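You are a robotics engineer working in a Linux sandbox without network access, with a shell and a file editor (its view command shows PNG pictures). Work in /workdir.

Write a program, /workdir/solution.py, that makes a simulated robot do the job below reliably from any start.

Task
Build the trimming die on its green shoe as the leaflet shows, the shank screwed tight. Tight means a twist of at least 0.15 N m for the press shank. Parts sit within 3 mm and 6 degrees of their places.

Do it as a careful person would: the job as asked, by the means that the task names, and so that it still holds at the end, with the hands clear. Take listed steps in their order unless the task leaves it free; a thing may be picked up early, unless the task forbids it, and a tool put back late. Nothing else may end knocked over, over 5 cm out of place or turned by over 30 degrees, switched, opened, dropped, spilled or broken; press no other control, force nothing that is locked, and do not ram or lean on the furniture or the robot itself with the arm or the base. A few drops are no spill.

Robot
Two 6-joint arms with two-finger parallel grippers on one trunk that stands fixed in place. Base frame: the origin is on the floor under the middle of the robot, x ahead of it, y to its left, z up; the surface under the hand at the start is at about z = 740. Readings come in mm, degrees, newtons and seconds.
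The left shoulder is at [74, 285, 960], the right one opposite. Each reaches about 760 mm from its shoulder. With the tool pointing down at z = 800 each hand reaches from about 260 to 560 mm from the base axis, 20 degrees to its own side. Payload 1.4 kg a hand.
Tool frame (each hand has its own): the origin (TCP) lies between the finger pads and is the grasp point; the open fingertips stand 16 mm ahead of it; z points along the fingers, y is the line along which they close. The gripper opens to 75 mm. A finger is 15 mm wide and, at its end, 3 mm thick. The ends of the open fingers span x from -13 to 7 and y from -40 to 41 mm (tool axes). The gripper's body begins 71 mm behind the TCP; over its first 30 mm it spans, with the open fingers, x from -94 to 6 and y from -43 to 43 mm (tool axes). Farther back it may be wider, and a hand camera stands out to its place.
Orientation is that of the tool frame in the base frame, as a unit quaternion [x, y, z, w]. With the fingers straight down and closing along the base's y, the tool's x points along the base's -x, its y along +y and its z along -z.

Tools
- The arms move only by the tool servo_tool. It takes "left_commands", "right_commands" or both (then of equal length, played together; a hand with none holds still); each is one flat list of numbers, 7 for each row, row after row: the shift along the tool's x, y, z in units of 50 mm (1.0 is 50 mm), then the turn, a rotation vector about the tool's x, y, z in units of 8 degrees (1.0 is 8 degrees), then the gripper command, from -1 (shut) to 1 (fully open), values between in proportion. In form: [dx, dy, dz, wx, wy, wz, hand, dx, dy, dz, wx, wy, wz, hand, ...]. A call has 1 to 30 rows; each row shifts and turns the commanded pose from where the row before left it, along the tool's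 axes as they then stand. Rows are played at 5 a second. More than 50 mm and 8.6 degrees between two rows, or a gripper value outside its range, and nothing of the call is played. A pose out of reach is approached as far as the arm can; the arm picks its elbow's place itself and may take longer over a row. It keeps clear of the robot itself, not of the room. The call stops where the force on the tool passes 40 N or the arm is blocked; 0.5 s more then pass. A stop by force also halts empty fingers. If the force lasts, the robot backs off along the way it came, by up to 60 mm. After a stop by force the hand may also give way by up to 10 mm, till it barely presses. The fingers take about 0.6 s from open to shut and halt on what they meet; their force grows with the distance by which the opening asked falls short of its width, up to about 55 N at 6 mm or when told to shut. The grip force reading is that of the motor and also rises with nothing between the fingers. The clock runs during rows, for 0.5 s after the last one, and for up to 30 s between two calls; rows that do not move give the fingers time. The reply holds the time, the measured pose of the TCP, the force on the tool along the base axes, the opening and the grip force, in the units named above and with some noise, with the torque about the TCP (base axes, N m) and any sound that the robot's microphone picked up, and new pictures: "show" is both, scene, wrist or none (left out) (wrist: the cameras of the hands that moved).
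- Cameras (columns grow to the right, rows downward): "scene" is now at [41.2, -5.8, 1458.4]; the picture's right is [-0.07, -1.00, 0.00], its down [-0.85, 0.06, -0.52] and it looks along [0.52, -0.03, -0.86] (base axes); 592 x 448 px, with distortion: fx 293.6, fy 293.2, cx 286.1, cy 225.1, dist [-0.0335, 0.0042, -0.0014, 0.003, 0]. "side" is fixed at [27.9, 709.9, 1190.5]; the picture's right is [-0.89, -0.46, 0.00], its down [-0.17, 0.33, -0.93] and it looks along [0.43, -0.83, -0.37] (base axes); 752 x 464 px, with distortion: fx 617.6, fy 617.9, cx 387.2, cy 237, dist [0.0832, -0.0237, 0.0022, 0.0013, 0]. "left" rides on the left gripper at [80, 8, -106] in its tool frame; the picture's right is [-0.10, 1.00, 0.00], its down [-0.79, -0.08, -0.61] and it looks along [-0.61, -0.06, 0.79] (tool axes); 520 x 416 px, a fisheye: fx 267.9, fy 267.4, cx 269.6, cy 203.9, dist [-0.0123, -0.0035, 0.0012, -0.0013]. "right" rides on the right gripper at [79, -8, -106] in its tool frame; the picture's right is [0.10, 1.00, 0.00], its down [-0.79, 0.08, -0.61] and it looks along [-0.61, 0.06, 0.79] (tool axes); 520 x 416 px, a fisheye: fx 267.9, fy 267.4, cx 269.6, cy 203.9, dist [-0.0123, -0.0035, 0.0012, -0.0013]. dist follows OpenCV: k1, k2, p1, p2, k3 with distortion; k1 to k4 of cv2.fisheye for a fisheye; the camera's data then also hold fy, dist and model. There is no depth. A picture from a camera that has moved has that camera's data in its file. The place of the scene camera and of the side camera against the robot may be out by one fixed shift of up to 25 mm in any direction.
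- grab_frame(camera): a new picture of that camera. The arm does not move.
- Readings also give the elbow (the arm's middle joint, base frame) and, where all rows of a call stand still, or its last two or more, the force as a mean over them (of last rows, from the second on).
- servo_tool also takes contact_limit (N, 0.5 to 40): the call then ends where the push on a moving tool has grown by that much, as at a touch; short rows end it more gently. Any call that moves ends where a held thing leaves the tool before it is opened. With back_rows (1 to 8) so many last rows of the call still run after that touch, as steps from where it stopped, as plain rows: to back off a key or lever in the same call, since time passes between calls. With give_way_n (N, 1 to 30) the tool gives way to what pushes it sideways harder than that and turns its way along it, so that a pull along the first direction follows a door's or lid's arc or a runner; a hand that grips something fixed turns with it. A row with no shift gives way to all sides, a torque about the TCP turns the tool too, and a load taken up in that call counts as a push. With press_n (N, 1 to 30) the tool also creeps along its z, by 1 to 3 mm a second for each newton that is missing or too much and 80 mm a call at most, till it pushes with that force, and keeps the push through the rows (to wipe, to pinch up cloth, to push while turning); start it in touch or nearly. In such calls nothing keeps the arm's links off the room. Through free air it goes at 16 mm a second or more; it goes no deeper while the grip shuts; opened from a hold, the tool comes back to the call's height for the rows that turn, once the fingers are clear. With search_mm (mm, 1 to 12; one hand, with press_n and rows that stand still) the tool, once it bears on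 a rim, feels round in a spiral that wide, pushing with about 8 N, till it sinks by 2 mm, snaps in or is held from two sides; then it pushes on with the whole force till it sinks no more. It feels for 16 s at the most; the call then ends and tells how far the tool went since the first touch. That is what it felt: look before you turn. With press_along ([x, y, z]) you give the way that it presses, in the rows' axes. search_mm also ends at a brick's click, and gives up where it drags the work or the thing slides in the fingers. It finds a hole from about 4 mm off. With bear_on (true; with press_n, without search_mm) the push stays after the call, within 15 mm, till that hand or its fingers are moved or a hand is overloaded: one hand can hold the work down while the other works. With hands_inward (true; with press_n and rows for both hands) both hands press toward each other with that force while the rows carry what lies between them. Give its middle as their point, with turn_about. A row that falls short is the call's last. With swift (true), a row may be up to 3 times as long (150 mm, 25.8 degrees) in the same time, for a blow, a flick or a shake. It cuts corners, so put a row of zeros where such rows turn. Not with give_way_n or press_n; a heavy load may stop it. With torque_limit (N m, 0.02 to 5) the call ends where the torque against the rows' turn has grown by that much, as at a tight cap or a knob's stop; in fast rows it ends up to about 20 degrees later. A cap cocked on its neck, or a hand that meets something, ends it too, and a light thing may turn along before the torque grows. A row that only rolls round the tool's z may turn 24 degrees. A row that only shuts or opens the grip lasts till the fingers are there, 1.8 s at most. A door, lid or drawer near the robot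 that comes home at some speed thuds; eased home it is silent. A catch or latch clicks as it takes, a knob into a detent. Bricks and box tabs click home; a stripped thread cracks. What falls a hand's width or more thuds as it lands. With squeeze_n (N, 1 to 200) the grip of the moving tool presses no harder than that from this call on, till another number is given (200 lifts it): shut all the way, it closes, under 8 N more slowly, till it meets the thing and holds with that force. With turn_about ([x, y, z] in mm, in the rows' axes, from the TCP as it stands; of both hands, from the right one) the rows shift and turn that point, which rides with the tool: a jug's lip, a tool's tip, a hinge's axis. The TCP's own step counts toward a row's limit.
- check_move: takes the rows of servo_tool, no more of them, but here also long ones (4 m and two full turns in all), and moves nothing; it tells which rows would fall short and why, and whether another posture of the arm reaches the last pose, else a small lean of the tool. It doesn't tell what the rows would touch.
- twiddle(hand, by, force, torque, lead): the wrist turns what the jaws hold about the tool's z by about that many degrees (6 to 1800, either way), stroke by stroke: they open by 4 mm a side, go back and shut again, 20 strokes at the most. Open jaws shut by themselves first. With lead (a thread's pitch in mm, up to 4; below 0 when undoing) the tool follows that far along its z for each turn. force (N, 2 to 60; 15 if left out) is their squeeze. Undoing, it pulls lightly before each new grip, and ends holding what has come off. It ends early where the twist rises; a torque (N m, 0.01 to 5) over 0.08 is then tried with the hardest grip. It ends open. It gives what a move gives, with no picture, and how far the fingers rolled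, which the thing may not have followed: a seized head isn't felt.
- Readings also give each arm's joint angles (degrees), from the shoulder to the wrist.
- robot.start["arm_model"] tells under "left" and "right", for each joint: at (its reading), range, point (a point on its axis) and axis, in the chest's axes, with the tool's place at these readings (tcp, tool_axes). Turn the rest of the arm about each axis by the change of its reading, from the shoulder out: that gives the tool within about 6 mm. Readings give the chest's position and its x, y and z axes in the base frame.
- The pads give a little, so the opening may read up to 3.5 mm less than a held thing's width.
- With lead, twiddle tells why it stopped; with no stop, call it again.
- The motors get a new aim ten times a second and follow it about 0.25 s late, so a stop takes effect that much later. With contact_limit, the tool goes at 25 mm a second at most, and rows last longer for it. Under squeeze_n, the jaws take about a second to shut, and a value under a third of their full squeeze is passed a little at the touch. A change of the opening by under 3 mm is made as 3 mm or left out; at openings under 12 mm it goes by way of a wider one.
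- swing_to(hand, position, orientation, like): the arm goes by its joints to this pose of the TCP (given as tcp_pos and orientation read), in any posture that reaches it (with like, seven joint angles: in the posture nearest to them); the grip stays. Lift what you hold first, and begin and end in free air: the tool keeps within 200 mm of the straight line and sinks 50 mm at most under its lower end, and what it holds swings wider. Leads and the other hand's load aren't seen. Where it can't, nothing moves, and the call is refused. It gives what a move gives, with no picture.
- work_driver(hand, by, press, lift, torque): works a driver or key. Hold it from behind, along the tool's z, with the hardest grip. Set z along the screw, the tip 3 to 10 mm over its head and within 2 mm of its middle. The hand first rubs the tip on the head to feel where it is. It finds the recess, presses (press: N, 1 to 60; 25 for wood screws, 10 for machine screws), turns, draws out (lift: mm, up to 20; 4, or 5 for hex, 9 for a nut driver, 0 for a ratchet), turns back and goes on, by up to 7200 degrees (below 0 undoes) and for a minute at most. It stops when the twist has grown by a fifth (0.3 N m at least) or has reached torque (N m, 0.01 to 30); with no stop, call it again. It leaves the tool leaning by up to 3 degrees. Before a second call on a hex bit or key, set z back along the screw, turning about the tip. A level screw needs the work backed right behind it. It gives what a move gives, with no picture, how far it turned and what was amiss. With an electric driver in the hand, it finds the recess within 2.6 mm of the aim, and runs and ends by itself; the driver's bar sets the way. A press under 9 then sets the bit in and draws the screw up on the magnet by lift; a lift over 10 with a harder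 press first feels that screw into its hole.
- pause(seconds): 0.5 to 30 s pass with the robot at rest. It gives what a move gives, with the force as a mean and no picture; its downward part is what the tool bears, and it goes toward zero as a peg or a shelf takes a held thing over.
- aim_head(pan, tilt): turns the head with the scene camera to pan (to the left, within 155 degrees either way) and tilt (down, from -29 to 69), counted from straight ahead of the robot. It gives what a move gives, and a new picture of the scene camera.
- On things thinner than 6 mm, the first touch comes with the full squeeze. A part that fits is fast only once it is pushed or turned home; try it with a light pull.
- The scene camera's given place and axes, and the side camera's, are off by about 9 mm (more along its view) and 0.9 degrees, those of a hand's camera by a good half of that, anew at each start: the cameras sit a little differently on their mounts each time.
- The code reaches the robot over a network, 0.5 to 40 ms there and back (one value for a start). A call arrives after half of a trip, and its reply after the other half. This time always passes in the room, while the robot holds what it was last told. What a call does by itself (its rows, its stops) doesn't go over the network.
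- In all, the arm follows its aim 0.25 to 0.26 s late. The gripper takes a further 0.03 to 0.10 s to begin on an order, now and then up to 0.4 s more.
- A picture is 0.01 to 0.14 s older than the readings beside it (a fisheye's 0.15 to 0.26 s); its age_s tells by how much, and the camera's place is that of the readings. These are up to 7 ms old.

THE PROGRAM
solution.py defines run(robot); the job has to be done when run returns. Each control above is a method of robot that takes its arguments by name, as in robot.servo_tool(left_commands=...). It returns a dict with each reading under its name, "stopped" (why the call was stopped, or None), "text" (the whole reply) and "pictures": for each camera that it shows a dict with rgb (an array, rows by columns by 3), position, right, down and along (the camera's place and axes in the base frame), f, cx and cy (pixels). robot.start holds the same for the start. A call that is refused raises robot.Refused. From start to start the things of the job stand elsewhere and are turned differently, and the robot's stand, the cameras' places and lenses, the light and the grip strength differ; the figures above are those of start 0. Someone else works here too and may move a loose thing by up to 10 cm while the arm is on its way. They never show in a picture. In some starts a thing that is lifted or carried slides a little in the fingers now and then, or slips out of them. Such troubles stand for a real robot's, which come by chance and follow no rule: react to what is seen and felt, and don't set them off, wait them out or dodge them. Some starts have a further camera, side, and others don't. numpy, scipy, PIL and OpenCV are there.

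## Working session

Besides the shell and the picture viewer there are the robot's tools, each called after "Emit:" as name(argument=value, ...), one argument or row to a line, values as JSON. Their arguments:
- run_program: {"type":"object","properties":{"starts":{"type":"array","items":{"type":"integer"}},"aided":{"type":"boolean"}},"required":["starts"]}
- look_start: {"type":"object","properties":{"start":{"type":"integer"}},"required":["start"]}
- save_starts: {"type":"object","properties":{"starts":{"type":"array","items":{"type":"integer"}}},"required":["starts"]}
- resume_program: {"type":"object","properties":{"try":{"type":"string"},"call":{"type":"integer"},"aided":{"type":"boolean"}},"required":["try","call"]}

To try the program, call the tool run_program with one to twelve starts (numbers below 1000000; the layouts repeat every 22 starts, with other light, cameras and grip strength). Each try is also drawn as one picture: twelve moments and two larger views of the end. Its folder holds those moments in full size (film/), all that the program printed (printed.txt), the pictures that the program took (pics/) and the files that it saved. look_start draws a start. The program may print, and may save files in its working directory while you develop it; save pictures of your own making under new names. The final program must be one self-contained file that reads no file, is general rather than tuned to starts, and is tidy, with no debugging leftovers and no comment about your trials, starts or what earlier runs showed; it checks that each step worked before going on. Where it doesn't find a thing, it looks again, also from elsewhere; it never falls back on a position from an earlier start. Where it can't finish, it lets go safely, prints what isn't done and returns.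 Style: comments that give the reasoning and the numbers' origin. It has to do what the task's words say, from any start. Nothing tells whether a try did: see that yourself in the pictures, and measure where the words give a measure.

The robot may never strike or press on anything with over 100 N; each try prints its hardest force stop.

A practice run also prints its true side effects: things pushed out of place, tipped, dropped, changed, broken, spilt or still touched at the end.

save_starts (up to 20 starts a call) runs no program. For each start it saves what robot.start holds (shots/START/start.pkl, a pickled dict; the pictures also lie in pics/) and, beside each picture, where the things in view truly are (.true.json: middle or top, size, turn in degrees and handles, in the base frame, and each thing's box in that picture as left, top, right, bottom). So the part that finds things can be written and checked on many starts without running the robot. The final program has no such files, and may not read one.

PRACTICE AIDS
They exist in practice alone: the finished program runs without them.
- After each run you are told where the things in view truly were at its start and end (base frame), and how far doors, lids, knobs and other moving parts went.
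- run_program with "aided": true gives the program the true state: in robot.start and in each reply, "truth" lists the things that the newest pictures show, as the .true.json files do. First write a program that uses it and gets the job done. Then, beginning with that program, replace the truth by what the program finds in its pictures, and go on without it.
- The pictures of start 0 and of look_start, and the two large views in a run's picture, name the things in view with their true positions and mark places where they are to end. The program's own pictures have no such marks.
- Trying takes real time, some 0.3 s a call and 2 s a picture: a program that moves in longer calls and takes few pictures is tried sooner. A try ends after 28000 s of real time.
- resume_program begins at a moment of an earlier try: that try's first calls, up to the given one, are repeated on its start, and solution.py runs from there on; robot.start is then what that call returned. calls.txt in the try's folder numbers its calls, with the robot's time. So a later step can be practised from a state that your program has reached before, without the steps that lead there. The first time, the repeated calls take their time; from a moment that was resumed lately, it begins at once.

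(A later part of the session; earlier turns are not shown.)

```bash
cd /workdir && cat src/d_space.py src/e_parts.py
```

```text
# ---------------------------------------------------------------------------
# Clearance and routes
# ---------------------------------------------------------------------------

# The robot's own platform, neck and arm bases, with the room that check_move wants around them.
BODY = np.array([box((-200, 172), (-462, 462), (768, 862)), drum(50, (850, 1500)),
                 *[drum(62, (850, 1010), x=60, y=y) for y in (-300, 300)]])


def hand_balls(gap):
    """The gripper as balls (x, y, z, radius), close enough together that no pin fits between."""
    balls = []
    for z in np.r_[TIP - 1.2, 11, 6, 0, np.arange(-7, -60, -8.0)]:
        end, thick = (np.interp(-z, -FINGER[:, 0], FINGER[:, k]) for k in (1, 2))
        r = thick / 2
        xs = np.linspace(FINGER_EDGE - 0.8 * r, end + r, max(3, round((FINGER_EDGE - end) / (5 + r))))
        balls += [(x, side * (gap / 2 + r), z, r) for x in xs for side in (-1, 1)]
    balls += [(x, y, -76, 18) for x in np.linspace(-82, -9, 4) for y in np.linspace(-32, 32, 4)]
    balls += [(-44, 0, z, 36) for z in (-105, -135, -166)]
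    balls += [(x, 0, -122, 12) for x in (0, 22, 44, 66)] + [(88, y, -119, 17) for y in (-8, 8)]
    return np.array(balls)


def ball_clearance(solids, T, balls):
    return (distance_to(solids, carry(T, balls[:, :3])) - balls[:, 3]).min(-1)


def limb_clearance(F, solids):
    """The least room around the forearm, the wrist and the motor that stands out ahead of it (all 90 mm thick)."""
    wrist, elbow = F[3][..., :3, 3], F[2][..., :3, 3]
    limb = [F[4][..., :3, 3], carry(F[3], (60, 0, -WRIST_DROP)), wrist, 0.7 * wrist + 0.3 * elbow, 0.4 * wrist + 0.6 * elbow]
    return distance_to(solids, np.stack(limb, -2)).min(-1) - 45


def arm_clearance(arm, q, solids, balls):
    F = arm.links(q)
    return np.minimum(ball_clearance(solids, F[6], balls), limb_clearance(F, solids))


def travel(a, b):
    """The effort of a joint move, in degrees of the big joints."""
    return norm((a - b) * (1, 1, 1, 0.6, 0.6, 0.4))


def route(arm, goal, solids, balls, margin):
    """Joint angles that take the arm to the goal and pass the solids by the margin, or None."""
    def clear(a, b, room_at_ends):
        moves = carry(arm.links(np.array([a, (a + b) / 2, b]))[6], balls[::4, :3])
        count = int(norm(np.diff(moves, axis=0)).max(1).sum() / 16) + 3
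        t = np.linspace(0, 1, count)
        # Next to an end that is tight itself, only ask that the room opens up on the way.
        wanted = np.minimum(margin, np.minimum(room_at_ends[0] + 2 * t * count, room_at_ends[1] + 2 * (1 - t) * count))
        return all((arm_clearance(arm, a + t[part, None] * (b - a), solids, balls) > wanted[part] - 1).all()
                   for part in (slice(count // 2 % 4, None, 4), slice(None)))

    def ways_up(q):
        T, room = arm.links(q)[6], arm_clearance(arm, q, solids, balls)
        inward = unit((arm_base(arm.side) - T[:3, 3]) * (1, 1, 0))
        offsets = np.array([UP * up + inward * back for up, back in
                            ((35, 0), (80, 0), (80, 60), (140, 0), (140, 100), (210, 60), (210, 180), (40, 120))])
        raised = arm.joints_for(shift(*offsets.T) @ T)
        return [(q, room)] + [(v, margin) for v in raised[arm.room(raised) > 1] if clear(q, v, (room, margin))]

    start = arm.joints()
    ends = arm_clearance(arm, np.array([start, goal]), solids, balls)
    if clear(start, goal, ends):
        return [goal]
    ups, downs = ways_up(start), ways_up(goal)
    pairs = sorted(((a, b) for a in ups for b in downs),
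                   key=lambda p: travel(start, p[0][0]) + travel(p[0][0], p[1][0]) + travel(p[1][0], goal))
    for (a, room_a), (b, room_b) in pairs:
        if clear(a, b, (room_a, room_b)):
            return [a, b, goal]
    for (a, room_a), (b, room_b) in pairs[::-1]:
        over = np.r_[(a[0] + b[0]) / 2, 0, 85, 80, (a[4:] + b[4:]) / 2]  # drawn in and high up
        if clear(a, over, (room_a, margin)) and clear(over, b, (margin, room_b)):
            return [a, over, b, goal]
    return None


def tilted(yaw, pitch, roll=0.0):
    """A tool pointing down, turned by yaw, its fingers swung away from the camera's side by pitch."""
    return rz(yaw) @ ry(-np.asarray(pitch, float)) @ rx(roll) @ DOWN


def viewpoints(arm, target, ranges, aside=15.0, count=1500):
    """Random postures whose camera has the target well clear of the fingers; with the camera's places."""
    rng = np.random.default_rng(1)
    towards = heading(target - arm_base(arm.side))
    T = tilted(towards + rng.uniform(-115, 115, count), rng.uniform(-40, 50, count), rng.uniform(-30, 30, count))
    camera = T @ arm.calibration.mount(arm.side)
    sight = camera @ ry(rng.uniform(-aside, aside, count)) @ rx(rng.uniform(18, 28, count))
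    eyes = target - sight[:, :3, 2] * rng.uniform(*ranges, (count, 1))
    q = arm.joints_for(moved_to(T, eyes - camera[:, :3, 3]))
    good = arm.room(q) > 4
    return q[good], eyes[good]
# ---------------------------------------------------------------------------
# The parts. Each has its origin in its middle and z up as it is built in. The sizes
# were measured by fitting these shapes to pictures from the hand cameras.
# ---------------------------------------------------------------------------

TABLE_TOP, MAT_TOP, SHOE_TOP = 740.0, 752.0, 784.0
BRUSH = 1.5  # the bench counts as this much lower, since fingertips on so soft an arm may brush it
MAT_HALF = np.array([134.0, 400.0])
DOWEL_PLACES = [(x, y) for x in (-38, 38) for y in (-25, 25)]
PILLAR_PLACES = [(-76, 0), (76, 0)]
SHOE = Shape([prism(oblong((-105, 105), (-54.9, 54.9)), (-31, 0), step=7),
              prism(oval(30.5, 10.7), (-31, 0), hole=True),
              *[prism(oval(6.2, x=x, y=y), (-31, 0), hole=True) for x, y in DOWEL_PLACES],
              *[prism(oval(8.2, x=x, y=y), (-31, 0), hole=True) for x, y in PILLAR_PLACES]],
             [box((-105, 105), (-55, 55), (-32, 0))])  # its origin is on its top

MAT = Shape([prism(oblong(*np.outer(MAT_HALF, (-1, 1))), (-12, 0), step=15)], [box(*np.outer(MAT_HALF, (-1, 1)), (-12, 0))])
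RACK = Shape([prism(oblong((-46, 46), (-95, 95)), (0, 22), step=6),
              *[prism(oval(6.3, x=-25, y=y), (0, 22), hole=True) for y in (-75, -25, 25, 75)]],
             [box((-47, 47), (-95, 95), (0, 22))])
BARS = [((-76, 76), (-62, -48)), ((-76, 76), (48, 62)), ((-8, 8), (-48, 48))]
BATTENS = Shape([prism(oblong(*bar), (0, 8)) for bar in BARS], [box(*bar, (0, 8)) for bar in BARS])


def leaflet():
    """An A3 sheet that leans back at 62 degrees; its origin is the middle of its foot."""
    edges = prism(oblong((0, 297), (-210, 210)), (-1, 0), step=12)
    edges[:, :12] = carry(ry(-62), edges[:, :12].reshape(-1, 3)).reshape(-1, 12)
    return Shape([edges], [hull([(x, y, z) for y in (-210, 210) for x, z in ((1, 0), (190, 0), (141, 262))])])


LEAFLET = leaflet()


def tube(radius, height, bore=0.0):
    return turned([(radius, -height / 2), (radius, height / 2)], (bore, bore))


def plate(thickness, opening, hole):
    z = (-thickness / 2, thickness / 2)
    return Shape([prism(oblong((-96, 96), (-22.9, 22.9)), z, step=6), prism(oval(*opening), z, hole=True),
                  *[prism(oval(hole, x=x), z, hole=True) for x, _ in PILLAR_PLACES]], [box((-96, 96), (-23, 23), z)])


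def die_block():
    z, notch = (-9, 9), oval(32, 11.6, y=19, start=0, end=-181)
    return Shape([prism(np.r_[[(-52, 19.2), (-52, -19.2), (52, -19.2), (52, 19.2)], notch], z),
                  *[prism(oval(6.8, x=x, y=-5.5), z, hole=True) for x in (-38, 38)]],
                 [box((-52, 52), (-19.3, 7.5), z),
                  *[hull([(end * x, y, h) for x, y in ((12, 7.5), (27, 12), (32, 19.3), (52, 19.3), (52, 0), (12, 0))
                          for h in z]) for end in (-1, 1)]])


def punch():
    blade, head, stud = (-26, 16), (16, 26), (26, 38)
    return Shape([prism(oval(30, 10), blade), prism(oblong((-36.6, 36.6), (-15.6, 15.6)), head), prism(oval(4.5), stud)],
                 [drum(30, blade, 10), box((-37, 37), (-16, 16), head), drum(4.7, stud)])


JAW_ROOM = 6.0  # between a part and each open finger: three times the arm's usual miss
PAD = np.array([(0, 4), (0, 8), (0, 12), (3, 12)], float)  # spots on a finger's pad, as (x, z)


def grips(width, face, middles, pitches=range(-180, 180, 6), base=np.eye(4), extra=0.0):
    """Ways to close the jaws along y on a face (x range, z range), with a pad's middle near one of the
    given (x, z): the tool's poses in the part's frame, the width, a cost for a weak or slanting hold,
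    and how far the fingers reach down the face."""
    k, spot, pitch = (v.ravel() for v in np.meshgrid(range(len(middles)), range(len(PAD)), pitches))
    aside, ahead = PAD[spot].T
    x, z = np.array(middles, float)[k].T
    G = shift(x, 0, z) @ tilted(0, pitch) @ shift(-aside, 0, -ahead)
    points = np.array([(u, 0, v) for u in np.arange(face[0][0], face[0][1] + 0.1, 2) for v in np.arange(*face[1], 1.0)])
    across, _, along = np.moveaxis(carry(inv(G), points + 0.5 * UP), -1, 0)
    on = ((-14 < along) & (along < TIP - 1) & (across < FINGER_EDGE - 1)
          & (across > np.interp(-along, -FINGER[:, 0], FINGER[:, 1]) + 1))
    count = on.sum(1) + 1e-9
    scatter = sum((on * v ** 2).sum(1) / count - ((on * v).sum(1) / count) ** 2 for v in (across, along))
    span = np.sqrt(12 * np.maximum(scatter, 0))  # the length of a line of contact that resists twisting as well
    cost = (12 / np.maximum(span, 1)) ** 2 + (ahead / 12) ** 3 + (x / 10) ** 2 + (np.minimum(abs(pitch), 70) / 70) ** 2
    good = span > 5.5
    return base @ G[good], np.full(good.sum(), width), cost[good] + extra, TIP - np.where(on, along, TIP).min(1)[good]


class Kind:
    """What is known about one kind of part, and the seats (poses in the shoe's frame) that it goes to."""

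    def __init__(self, name, colour, shape, ways, seats, lead, weight, push=6.0, turns=24, flips=False, rests=(0,), propped=0, leans=()):
        self.name, self.colour, self.shape, self.seats, self.flips = name, colour, shape, seats, flips
        self.grips, self.widths, self.costs, self.depths = (np.concatenate(column) for column in zip(*ways))
        self.gaps = np.minimum(self.widths + 2 * JAW_ROOM, WIDE_OPEN)
        self.lead = lead  # how far above its seat it first meets what guides it
        self.weight, self.push = weight, push  # newtons; the push is what it gets at its seat
        self.round, self.tight, self.propped = turns > 2, push > 20, propped
        self.leans = np.r_[0, leans, np.negative(leans)]  # degrees about its x axis that its guides allow
        self.spins = rz(np.arange(turns) * 360 / turns)
        self.likes = np.concatenate([self.spins, self.spins @ rx(180)]) if flips else self.spins
        points = shape.edges[shape.edges[:, 12] != RIM, :3]
        _, picks = np.unique(np.round(points / 7), axis=0, return_index=True)
        self.points, self.corners = points[picks], points[ConvexHull(points).vertices]
        self.rests = [shift(z=-carry(rx(a), self.corners)[:, 2].min()) @ rx(a) for a in rests]  # on a level at z = 0
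        self.stands = self.rests + ([shift(z=propped - self.corners[:, 2].min())] if propped else [])
        balls = hand_balls(self.gaps.min())
        self.outer_balls = balls[ConvexHull(balls[:, :3]).vertices]
        self.outer_places = np.c_[self.outer_balls[:, :3], np.ones(len(self.outer_balls))] @ self.grips.swapaxes(1, 2)


def seats(places, z):
    return [shift(x, y, z) for x, y in places]


def round_grips(radius, z, middles, **more):
    return [grips(2 * radius, ((0, 0), z), [(0, m) for m in middles], **more)]


def end_grips(length, radius):
    return [grips(length, ((-radius, radius),) * 2, [(0, 0), (0, radius / 2)], [0], rx(90), extra=1)]


def flat_grips(width, x, z, middles, base=np.eye(4)):
    return [grips(width, ((-x, x), z), middles, range(-66, 67, 6), base)]


PIN = Kind("dowel pin", "grey", turned([(5.3, -22), (5.8, -21), (5.8, 21), (5.3, 22)]), round_grips(6, (-21, 21), (12, 15, 18)) + end_grips(44, 4),
           seats(DOWEL_PLACES, -6), 28, 0.4, 33, flips=True, rests=(0, 90))
BLOCK = Kind("die block", "grey", die_block(), [way for turn in (0, 180)
                                        for way in flat_grips(27.6, 16, (-9, 9), [(0, 2), (0, 6)], shift(y=-5.5) @ rz(turn))],
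             [rz(turn) @ shift(0, -19.5, 9) for turn in (0, 180)], 16, 4.0, turns=1, leans=(2.5, 4.5))
PILLAR = Kind("guide pillar", "grey", tube(7.8, 122), round_grips(8, (-60, 60), (15, 30, 45, 54)), seats(PILLAR_PLACES, 33), 28, 1.9, 27, flips=True, rests=(90,), propped=6)
COLLAR = Kind("stop collar", "red", tube(12.9, 23.6, 8.6), round_grips(13, (-12, 12), (0, 4, 8)),
              seats(PILLAR_PLACES, 12), 94, 0.4, flips=True, rests=(0, 90))
STRIPPER = Kind("stripper plate", "grey", plate(8, (33.8, 13.8), 9.2), flat_grips(46, 30, (-4, 4), [(x, z) for x in (-8, 0, 8) for z in (0, 3)]),
                [shift(z=28)], 70, 4.0, turns=2, propped=8, leans=(4, 8))
SPRING = Kind("die spring", "yellow", tube(13.5, 27.4, 8.6), round_grips(13.5, (-14, 14), (0, 4, 8)),
              seats(PILLAR_PLACES, 46), 62, 0.2, flips=True, rests=(0, 90))
PLATE = Kind("punch plate", "blue", plate(10, (32, 12.2), 11.7), flat_grips(46, 30, (-5, 5), [(x, z) for x in (-8, 0, 8) for z in (0, 3)]),
             [shift(z=65)], 34, 5.3, turns=2, propped=8, leans=(4, 8, 12))
BUSH = Kind("guide bush", "orange", turned([(11.2, -8.8), (11.2, 0.7), (14.3, 0.7), (14.3, 8.8)], (8.7, 8.7)),
            round_grips(14.4, (1, 9), (3.5, 5, 6.5)) + round_grips(11.3, (-9, -1), (-6,)), seats(PILLAR_PLACES, 70), 33, 0.4, 27, rests=(0, 66, 90, 180))
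PUNCH = Kind("punch", "grey", punch(), flat_grips(32, 30, (16, 26), [(x, z) for x in (-8, 0, 8) for z in (20, 23)])
             + round_grips(30, (-26, 10), (-20, -14, -7, 0), base=rz(90), extra=2),
             [shift(z=54)], 42, 4.9, turns=2, rests=(0, 82), leans=(4, 7, 10))
SHANK = Kind("press shank", "grey", turned([(12.3, -20), (12.3, 4), (10, 4.5), (12.3, 14), (12.3, 18), (10.5, 20)], (4.8, 0)),
             round_grips(12.5, (-19, 19), (-12, -4, 4, 12)) + end_grips(40, 8), [shift(z=105)], 7, 1.2, rests=(0, 90, 180))
KINDS = [PIN, BLOCK, PILLAR, COLLAR, STRIPPER, SPRING, PLATE, BUSH, PUNCH, SHANK]  # in the leaflet's order


class Part:
    def __init__(self, kind, T, leaning=False):
        self.kind, self.T, self.leaning = kind, T, leaning
        self.seat, self.proud = None, 0.0  # once it is built in: its pose in the shoe's frame, and how far above that it is
        self.pushes = 0  # how often it was taken again to be pushed home

    def solids(self):
        return placed(self.T, self.kind.shape.solids)
```

```bash
cd /workdir && cat src/g_plan.py src/h_bench.py
```

```text
# ---------------------------------------------------------------------------
# Choosing grips, and stops on the way for a part that cannot go to its seat in one move
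# ---------------------------------------------------------------------------

HOVER = 45.0  # back from a grip, from where the camera sees the part past the fingertips
MOVE_COST = 8.0  # a further move is as bad as a grip with barely a millimetre of room


def raised(arm, T, height):
    """Joint angles for a tool pose lifted by that much, and drawn in a little if the arm is at full stretch."""
    q = arm.joints_for(shift(z=height) @ T)
    inward = unit((arm_base(arm.side) - T[:3, 3]) * (1, 1, 0))
    return q if arm.room(q) > 2 else arm.joints_for(shift(*(UP + 0.4 * inward) * height) @ T)


def cramp(distances, balls):
    """The cost of little room; an error of the hand's angle counts for more far from the fingertips."""
    room = ((distances - balls[:, 3]) / (1 + norm(balls[:, :3] - TIP * UP) / 70)).min(-1)
    return np.where(room > 1.0, (3 / np.maximum(room, 1.0)) ** 2, np.inf)


class Stances:
    """How an arm can hold a part at pose T: a cost for each grip and each of the poses that look alike.

    The hand comes and goes along its fingers, and has to carry the part as far as rise above T.
    At the end of its reach it may take or leave a flat part with one of the leans.
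    """

    def __init__(self, arm, kind, T, solids, rise, spins, leans=(0,), seat=None):
        self.spins, self.leans = np.repeat(spins, len(leans), 0), np.tile(leans, len(spins))
        self.arm, self.kind, self.T, self.seat, self.likes = arm, kind, T, seat, self.spins @ rx(self.leans)
        self.poses = T @ self.likes
        self.solids = solids, placed(T, kind.shape.solids)
        # As a first bound only the bench is in the way.
        floor = min(carry(T, kind.corners)[:, 2].min(), MAT_TOP) - BRUSH
        self.costs = cramp(np.einsum("lk,gbk->glb", self.poses[:, 2], kind.outer_places) - floor, kind.outer_balls)
        at = np.nonzero(np.isfinite(self.costs))
        tools = self.tools(*at)
        room = np.where(tools[:, 2, 2] < 0.2, arm.room(arm.joints_for(tools), kind.weight), -1)  # never from below
        for lift, back in ((rise, 0), (0, HOVER)):
            near = room > 1
            room[near] = np.minimum(room[near], arm.room(arm.joints_for(shift(z=lift) @ tools[near] @ shift(z=-back))))
        self.reach = np.full_like(self.costs, np.inf)
        self.reach[at] = np.where(room > 1, 6 / np.maximum(room, 1), np.inf)
        self.reach += 2 * (kind.round and abs(T[2, 2]) < 0.5)  # it may roll
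        self.reach += (self.leans / 4) ** 2 + 3 * (self.leans != 0)
        if seat is None:  # a lean takes one finger up the part's side
            depths = kind.depths[:, None] - np.outer(kind.widths * abs(kind.grips[:, 1, 1]), np.radians(abs(self.leans)) / 2)
            self.reach += np.where(self.leans, np.maximum(9 - depths, 0) ** 2, 0)
        self.costs += self.reach
        self.best, self.checked = self.costs.min(1), np.zeros(len(kind.grips), bool)

    def tools(self, grips, likes):
        return self.poses[likes] @ self.kind.grips[grips]

    def check(self, grips):
        """Takes everything in the way into account for those grips; this is slow, so it is done on demand."""
        grips = grips[~self.checked[grips]]
        for gap in np.unique(self.kind.gaps[grips]):
            chosen = grips[self.kind.gaps[grips] == gap]
            rows, likes = np.nonzero(np.isfinite(self.costs[chosen]))
            at, balls = (chosen[rows], likes), hand_balls(gap)
            tools, around = self.tools(*at), self.solids[0]
            costs = self.reach[at] + cramp(distance_to(np.concatenate(self.solids), carry(tools, balls[:, :3])), balls)
            for back in (0, HOVER):
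                fits = np.isfinite(costs)
                F = self.arm.links(self.arm.joints_for(tools[fits] @ shift(z=-back)))
                costs[fits] += np.where((limb_clearance(F, around) > 8) & (ball_clearance(around, F[6], balls[-22:]) > 3), 0, np.inf)
            self.costs[at] = costs
        self.checked[grips], self.best[grips] = True, self.costs[grips].min(1)

    def like(self, grip):
        return self.costs[grip].argmin()

    def shun(self, failed):
        """Adds a cost for holding the hand much as in a try that failed."""
        at = np.nonzero(np.isfinite(self.costs))
        for T in failed:
            cost = 4 * np.exp(-((self.tools(*at) - T)[:, :3, :3] ** 2).sum((1, 2)) / 0.4)
            self.reach[at] += cost
            self.costs[at] += cost
        self.best = self.costs.min(1)

    def prefer_long_strokes(self):
        """Adds a cost for how few degrees the hand can turn the part clockwise from each stance."""
        self.check(np.arange(len(self.best)))
        free, self.strokes = self.costs < 5, np.zeros(self.costs.shape)
        for k in range(1, len(self.likes)):
            free = free & np.roll(self.costs < 5, k, 1)
            self.strokes += free * 360 / len(self.likes)
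        self.costs += (120 / (self.strokes + 15)) ** 2
        self.best = self.costs.min(1)


Move = namedtuple("Move", "cost part grip source target")


def cheapest_moves(kind, starts, stops, goals, direct=True, most=3):
    """The cheapest chain of moves from a start over any stops to a goal, as (cost, [(grip, from, to)]).

    Each place is a list of Stances, one for each arm. Chains are tried on the bounds, and the
    grips in them are checked, until one holds up.
    """
    places = starts + stops + goals
    first, last = len(starts), len(starts) + len(stops)
    while True:
        table = np.array([[stances.best for stances in place] for place in places])  # place, arm, grip
        to_go, rounds = np.r_[np.full(last, np.inf), np.zeros(len(goals))], []
        for left in range(most if stops else 1, 0, -1):
            if left == 1 and not direct:
                to_go[last:] = np.inf
            onward = (table + to_go[:, None, None])[first:]
            rounds.append((onward.argmin(0) + first, onward.min(0) + kind.costs + MOVE_COST))
            to_go[:last] = (table[:last] + rounds[-1][1]).min((1, 2))
        here, chain, sure = to_go[:first].argmin(), [], True
        cost = to_go[here]
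        while np.isfinite(cost) and here < last:
            targets, onward = rounds.pop()
            totals = table[here] + onward
            arm, grip = np.unravel_index(totals.argmin(), totals.shape)
            there = targets[arm, grip]
            chain.append((grip, places[here][arm], places[there][arm]))
            rivals = np.argsort(table[here, arm] + table[there, arm] + kind.costs, kind="stable")[:40]
            for stances in chain[-1][1:]:
                sure &= stances.checked[grip]
                stances.check(np.union1d(rivals, grip))
            here = there
        if sure:
            return cost, chain


def resting_places(kind, mat, things, count=8):
    """Poses in which a part could be set down on the roomiest spots of the mat."""
    inside = lambda points: (MAT_HALF - abs(carry(inv(mat), points)[..., :2])).min(-1)
    spots = carry(mat, [(x, y, 0) for x in range(-105, 106, 15) for y in range(-375, 376, 15)])
    worth = np.min([distance_to(things, spots + 4 * UP), distance_to(things, spots + 20 * UP),
                    inside(spots) + 25, np.full(len(spots), 75)], 0) - spots[:, 0] / 20
    places = []
    for _ in range(count):
        spot = spots[worth.argmax()]
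        worth[norm(spots - spot) < 85] = -np.inf
        for rest in kind.rests:
            turns = 1 if kind.round and abs(rest[2, 2]) > 0.5 else 12 if kind.flips or len(kind.spins) == 2 else 24
            places += list(shift(*spot) @ rz(15 * np.arange(turns)) @ rest)
    points = carry(np.array(places), kind.points)
    return np.array(places)[(distance_to(things, points).min(1) > 10) & (inside(points).min(1) > 3)]


def best_hold(kind, options):
    """The cost, grip and Stances of the best way to hold a part where it is."""
    cost, chain = cheapest_moves(kind, [options], [], [options])
    return (cost, *chain[0][:2]) if chain else (np.inf, None, None)


def next_move(arms, kind, starts, rests, goals, solids, failed, direct):
    """The first move of the best way to build in a part of that kind, or None.

    starts has each loose part with the solids around it, rests the poses in which it may be set
    down, and goals each free seat with its pose in the room.
    """
    def place(T, around, *how):
        options = [Stances(arm, kind, T, around, *how) for arm in arms]
        for stances in options:
            stances.shun([tool for tool in failed if norm((tool - T)[:3, 3]) < 150])
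        return options

    sources = [place(part.T, around, 30, kind.likes, kind.leans) for part, around in starts]
    # A part may be let go 2 mm above its seat.
    targets = [place(shift(z=2) @ T, solids, kind.lead + 10, kind.spins, kind.leans, seat) for seat, T in goals]
    cost, chain = cheapest_moves(kind, sources, [], targets, direct)
    if cost > 2 * MOVE_COST + 6:  # no chain of two moves costs less
        # Only a part that can fall over has to be stood up, and only for that may it lean at a stop.
        stops = [place(T, solids, 30, kind.likes, kind.leans if len(kind.rests) > 1 and T[2, 2] > 0.5 else (0,)) for T in rests]
        cost, chain = cheapest_moves(kind, sources, stops, targets, direct)
    if not chain:
        return None
    part = next(part for (part, _), source in zip(starts, sources) if chain[0][1] in source)
    return Move(cost, part, *chain[0])
# ---------------------------------------------------------------------------
# The bench: what stands where, and how the arms get about on it and look at it
# ---------------------------------------------------------------------------

PARK = np.array([-60.0, 5, 80, 80, 90, 0])  # swung out to the arm's own side, out of the head camera's view
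# Views that cover all that a hand can reach on its own side: the spot looked at, and the spot under the camera.
VIEWS = ((290, 130, 290, 130), (290, 430, 290, 430), (430, 450, 400, 520), (600, 450, 520, 470), (720, 330, 560, 330),
         (560, 200, 500, 230), (430, 280, 330, 280), (400, 20, 380, 60), (640, 60, 480, 140))
ALL_PARTS = box((-500, 2000), (-2000, 2000), (0, 900))  # nothing but the leaflet stands higher
OPEN_HAND = hand_balls(WIDE_OPEN)


class Trouble(Exception):
    """A step has not gone as planned."""


class Stopped(Trouble):
    """The arm has not got where it was sent."""


class Bench:
    def __init__(self, robot):
        self.robot, self.calibration = robot, Calibration()
        self.arms = [Arm(robot, name, self.calibration) for name in SIDES]
        self.arm = None  # only one arm is over the bench at a time
        self.parts, self.held, self.in_hand = [], None, None  # in_hand is the held part's pose in the tool frame
        self.mat, self.greens = None, {}
        self.floor, self.leaflet, self.holders = np.r_[BODY, [ALL_PARTS]], NOTHING, NOTHING

    def things(self, *without):
        return np.concatenate([self.leaflet, self.holders, placed(self.calibration.shoe(), SHOE.solids)]
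                              + [part.solids() for part in self.parts if part not in without])

    def solids(self, *without):
        return np.concatenate([self.floor, self.things(*without)])

    def of_kind(self, kind, built):
        return [part for part in self.parts if part.kind is kind and (part.seat is not None) == built]

    def free_seats(self, kind):
        return [seat for seat in kind.seats if not any(seat is part.seat for part in self.parts)]

    def use(self, arm):
        if self.arm not in (arm, None):
            self.go(PARK, 0)
        self.arm = arm

    def must(self, moved):
        if not moved:
            raise Stopped(f"the arm did not get there: {self.arm.stop}")

    def go(self, q, rest=3):
        balls = hand_balls(WIDE_OPEN * (self.arm.grip + 1) / 2 if self.held is None else self.arm.gap)
        if self.held:
            points = carry(self.in_hand, self.held.kind.points)
            balls = np.r_[balls, np.c_[points, np.zeros(len(points))]]
        for margin in (14, 8, 4) if np.isfinite(q).all() else ():
            path = route(self.arm, q, self.solids(self.held), balls, margin)
            if path:
                return self.must(self.arm.follow(path, 0.7 if self.held else 1.0, rest))
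        raise Trouble("no clear way for the arm")

    def update_poses(self):
        for part in self.parts:
            if part.seat is not None:
                part.T = self.calibration.shoe() @ part.seat @ shift(z=part.proud)
        if self.held:
            self.held.T = self.arm.tool() @ self.in_hand

    def look(self):
        """A picture from the hand, which also serves to calibrate if the shoe is in it."""
        shot = self.arm.shoot()
        self.update_poses()
        shot.shoe = self.calibration.learn_from_shoe(
            shot, np.concatenate([self.holders] + [part.solids() for part in self.parts]))
        self.update_poses()
        return shot

    def views(self, target, ranges, aside, high=True):
        """Postures from which the arm in use sees a spot, and the camera's places."""
        q, eyes = viewpoints(self.arm, target, ranges, aside, 3000)
        good = arm_clearance(self.arm, q, np.r_[self.solids(), [ALL_PARTS] if high else NOTHING], OPEN_HAND) > 15
        good &= ~hidden(np.r_[BODY, self.leaflet], target, eyes)
        return q[good], eyes[good]

    def tour(self, postures):
        """Takes the arm through some postures, each time to the nearest that is left."""
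        postures = list(postures)
        while postures:
            try:
                self.go(postures.pop(np.argmin([travel(q, self.arm.q) for q in postures])))
                yield
            except Trouble:
                continue  # the other views will have to do

    def calibrate(self):
        """Eight pictures of the shoe from postures as different as can be; two of them also show the fingers."""
        arm, shoe = self.arm, self.calibration.shoe()[:3, 3]
        q, eyes = self.views(shoe, (200, 430), 25)
        good = (angle(eyes - shoe, UP) < 52) & (eyes[:, 0] < shoe[0] + 40)
        q, eyes = q[good], eyes[good]
        chosen = [np.argmin(angle(eyes - shoe, UP) + abs(norm(eyes - shoe) - 300) / 5)]
        while len(chosen) < 8:
            chosen.append(norm(q[:, None] - q[chosen]).min(1).argmax())
        self.go(q[chosen[0]], 0)  # the plainest view comes first, while the errors are largest
        shots = []
        for _ in self.tour(q[chosen]):
            shots.append(arm.shoot())
            if len(shots) <= 2:
                self.calibration.learn_from_fingers(arm, shots[-1])
                shots[-1].T = self.calibration.camera(*shots[-1].taken)
            shots[-1].shoe = self.calibration.learn_from_shoe(shots[-1])
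            arm.set_opening(20 if len(shots) == 1 else WIDE_OPEN)
        if sum(shot.shoe.used for shot in shots) < 5:
            raise Trouble("the hand cameras do not find the shoe")
        return shots

    def sweep(self):
        """Pictures of the bench on the side of the arm in use."""
        postures = []
        for x, y, eye_x, eye_y in VIEWS:
            q, eyes = self.views(np.array([x, y * self.arm.side, MAT_TOP]), (280, 380), 12)
            if len(q):
                postures.append(q[np.argmin(norm(eyes - (eye_x, eye_y * self.arm.side, 1050)) + 0.3 * travel(q, self.arm.q))])
        return [self.look() for _ in self.tour(postures)]

    def circle(self, spot, count, ranges=(220, 320), slant=40, high=True):
        """Pictures of a spot from directions as different as can be, with the arm on its side."""
        self.use(self.arms[0] if spot[1] > 0 else self.arms[1])
        self.arm.set_opening(WIDE_OPEN)
        q, eyes = self.views(spot, ranges, 12, high)
        if not len(q):
            return []
        ways = unit(eyes - spot)
        penalty = np.maximum(angle(ways, UP) - slant, 0) + 0.03 * travel(q, self.arm.q)
        chosen = [np.argmin(penalty + 0.3 * abs(angle(ways, UP) - slant / 2))]
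        while len(chosen) < count:
            chosen.append(np.argmax(angle(ways[:, None], ways[chosen]).min(1) - 2 * penalty))
        return [self.look() for _ in self.tour(q[chosen])]

    def side_view(self, part):
        """A picture of a built-in part from so low that its height shows, and from another side than the hand's now."""
        self.update_poses()
        self.arm.set_opening(WIDE_OPEN)
        points = carry(part.T, part.kind.points)
        top, others = points[points[:, 2] > points[:, 2].max() - 2], self.things(part)
        spot, eye = top.mean(0), self.calibration.camera(*self.arm.state())[:3, 3]
        q, eyes = self.views(spot, (170, 260), 15, high=False)
        cost = (abs(angle(eyes - spot, UP) - 48) / 4 + np.maximum(45 - angle(eyes - spot, eye - spot), 0) / 5
                + travel(q, self.arm.q) / 25)
        best = np.argsort(cost)[:12]
        cost = [cost[k] + 8 * hidden(others, eyes[k], top + UP).mean() for k in best]
        return [self.look() for _ in self.tour(q[best[np.argsort(cost)[:1]]])]

    def survey(self, shots, supports=NOTHING):
        for shot in shots:
            shot.T = self.calibration.camera(*shot.taken)
            shot.ignore(self.leaflet)
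        return Survey(shots, self.greens, self.mat, np.r_[placed(self.mat, MAT.solids), supports],
                      np.r_[self.leaflet, self.holders, placed(self.calibration.shoe(), SHOE.solids)])

    def take_stock(self):
        """Finds the shoe with the head, calibrates on it, and then finds all else with the hands."""
        for arm in self.arms:
            arm.set_opening(WIDE_OPEN)
            arm.follow([PARK])
        overview = Shot(self.robot.aim_head(pan=0, tilt=58)["pictures"]["scene"])
        shoe = Fit([overview], SHOE, find_green(overview, SHOE, SHOE_TOP, np.arange(0, 180, 6), (88, 99)),
                   spread(9, 9, 3, 1, 1, 5)).T
        self.calibration.set_shoe(shoe, 15, 2.5)
        # Until it is found, the leaflet is taken to stand anywhere behind the shoe.
        self.leaflet = np.array([box((shoe[0, 3] + 70, 2000), shoe[1, 3] + np.array([-220, 220]), (0, 975))])
        shots = []
        for arm in self.arms:
            self.use(arm)
            shots += self.calibrate() + self.sweep()
        self.find_fixtures(shots, shift(*(self.calibration.shoe() - shoe)[:2, 3])
                           @ find_green(overview, MAT, MAT_TOP, np.arange(-24, 25, 3), (55, 85)))
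        survey = self.survey(shots)
        # Large and coloured parts come first, so that no small steel part is taken for a piece of them.
        for kind in (PLATE, STRIPPER, COLLAR, SPRING, BUSH, PUNCH, BLOCK, SHANK, PILLAR, PIN):
            self.add_parts(survey, kind)
        self.find_battens(survey)

    def find_fixtures(self, shots, mat):
        shoe = placed(self.calibration.shoe(), SHOE.solids)
        self.mat = Fit(shots[::2], MAT, mat, spread(9, 9, 0.1, 0.01, 0.01, 2), shoe).T
        spots = carry(self.mat, [(x, y, 0) for x in range(-120, 121, 12) for y in range(-390, 391, 12)])
        for side in SIDES.values():
            self.greens[side] = np.median(np.vstack([sample(chroma(shot.rgb), shot.pixel(spots[view_worth(shot, spots, shoe) > 0]))
                                                     for shot in shots if shot.taken[0] == side]), 0)
        self.leaflet = self.holders = NOTHING
        survey, on_mat = self.survey(shots), carry(inv(self.mat), PLAN)
        leaflet = survey.fixture(LEAFLET, "grey", 6, np.arange(-20, 21, 4), on_mat[..., 0] > 120, spread(10, 30, 0.1, 0.01, 0.5, 3))
        rack = survey.fixture(RACK, "wood", 22, np.arange(-90, 270, 10), self.within(-30), spread(4, 4, 0.5, 0.01, 0.01, 5))
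        self.leaflet, self.holders = placed(leaflet.T, LEAFLET.solids), placed(rack.T, RACK.solids)
        self.floor = np.r_[BODY, [box((160, 2000), (-2000, 2000), (0, TABLE_TOP - BRUSH))],
                           placed(shift(z=-BRUSH) @ self.mat, MAT.solids)]

    def find_battens(self, survey):
        allowed = self.within(-30) & (distance_to(survey.blockers, survey.ground + UP) > 55)
        battens = survey.fixture(BATTENS, "wood", 8, np.arange(-30, 31, 5), allowed, spread(4, 4, 0.5, 0.01, 0.01, 3), self.things())
        self.holders = np.r_[self.holders, placed(battens.T, BATTENS.solids)]

    def within(self, margin):
        """The spots of the plan that are on the mat, or by that much beside it."""
        return (abs(carry(inv(self.mat), PLAN)[..., :2]) < MAT_HALF + margin).all(-1)

    def add_parts(self, survey, kind, allowed=None):
        missing = len(kind.seats) - sum(part.kind is kind for part in self.parts)
        # In front of the mat the table ends within 85 mm, and the floor beyond is as grey as steel.
        allowed = (self.within(140) if allowed is None else allowed) & (carry(inv(self.mat), PLAN)[..., 0] > -MAT_HALF[0] - 85)
        found = survey.parts(kind, missing, np.concatenate([NOTHING] + [part.solids() for part in self.parts]), allowed)
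        self.parts += found
        return found

    def search(self, kind, spot=None):
        """Looks for a part that is not where it was thought to be: around a spot, or else all over the bench."""
        if spot is None:
            shots, allowed = [], self.within(300)
            for arm in self.arms:
                self.use(arm)
                arm.set_opening(WIDE_OPEN)
                shots += self.sweep()
        else:
            shots, allowed = self.circle(np.r_[spot[:2], MAT_TOP], 5), norm(PLAN[..., :2] - spot[:2]) < 170
        under = [placed(self.calibration.shoe(), SHOE.solids), NOTHING if kind.propped else self.holders]
        under += [part.solids() for part in self.parts if part.seat is not None and not part.kind.round]
        return self.add_parts(self.survey(shots, np.concatenate(under)), kind, allowed)
```

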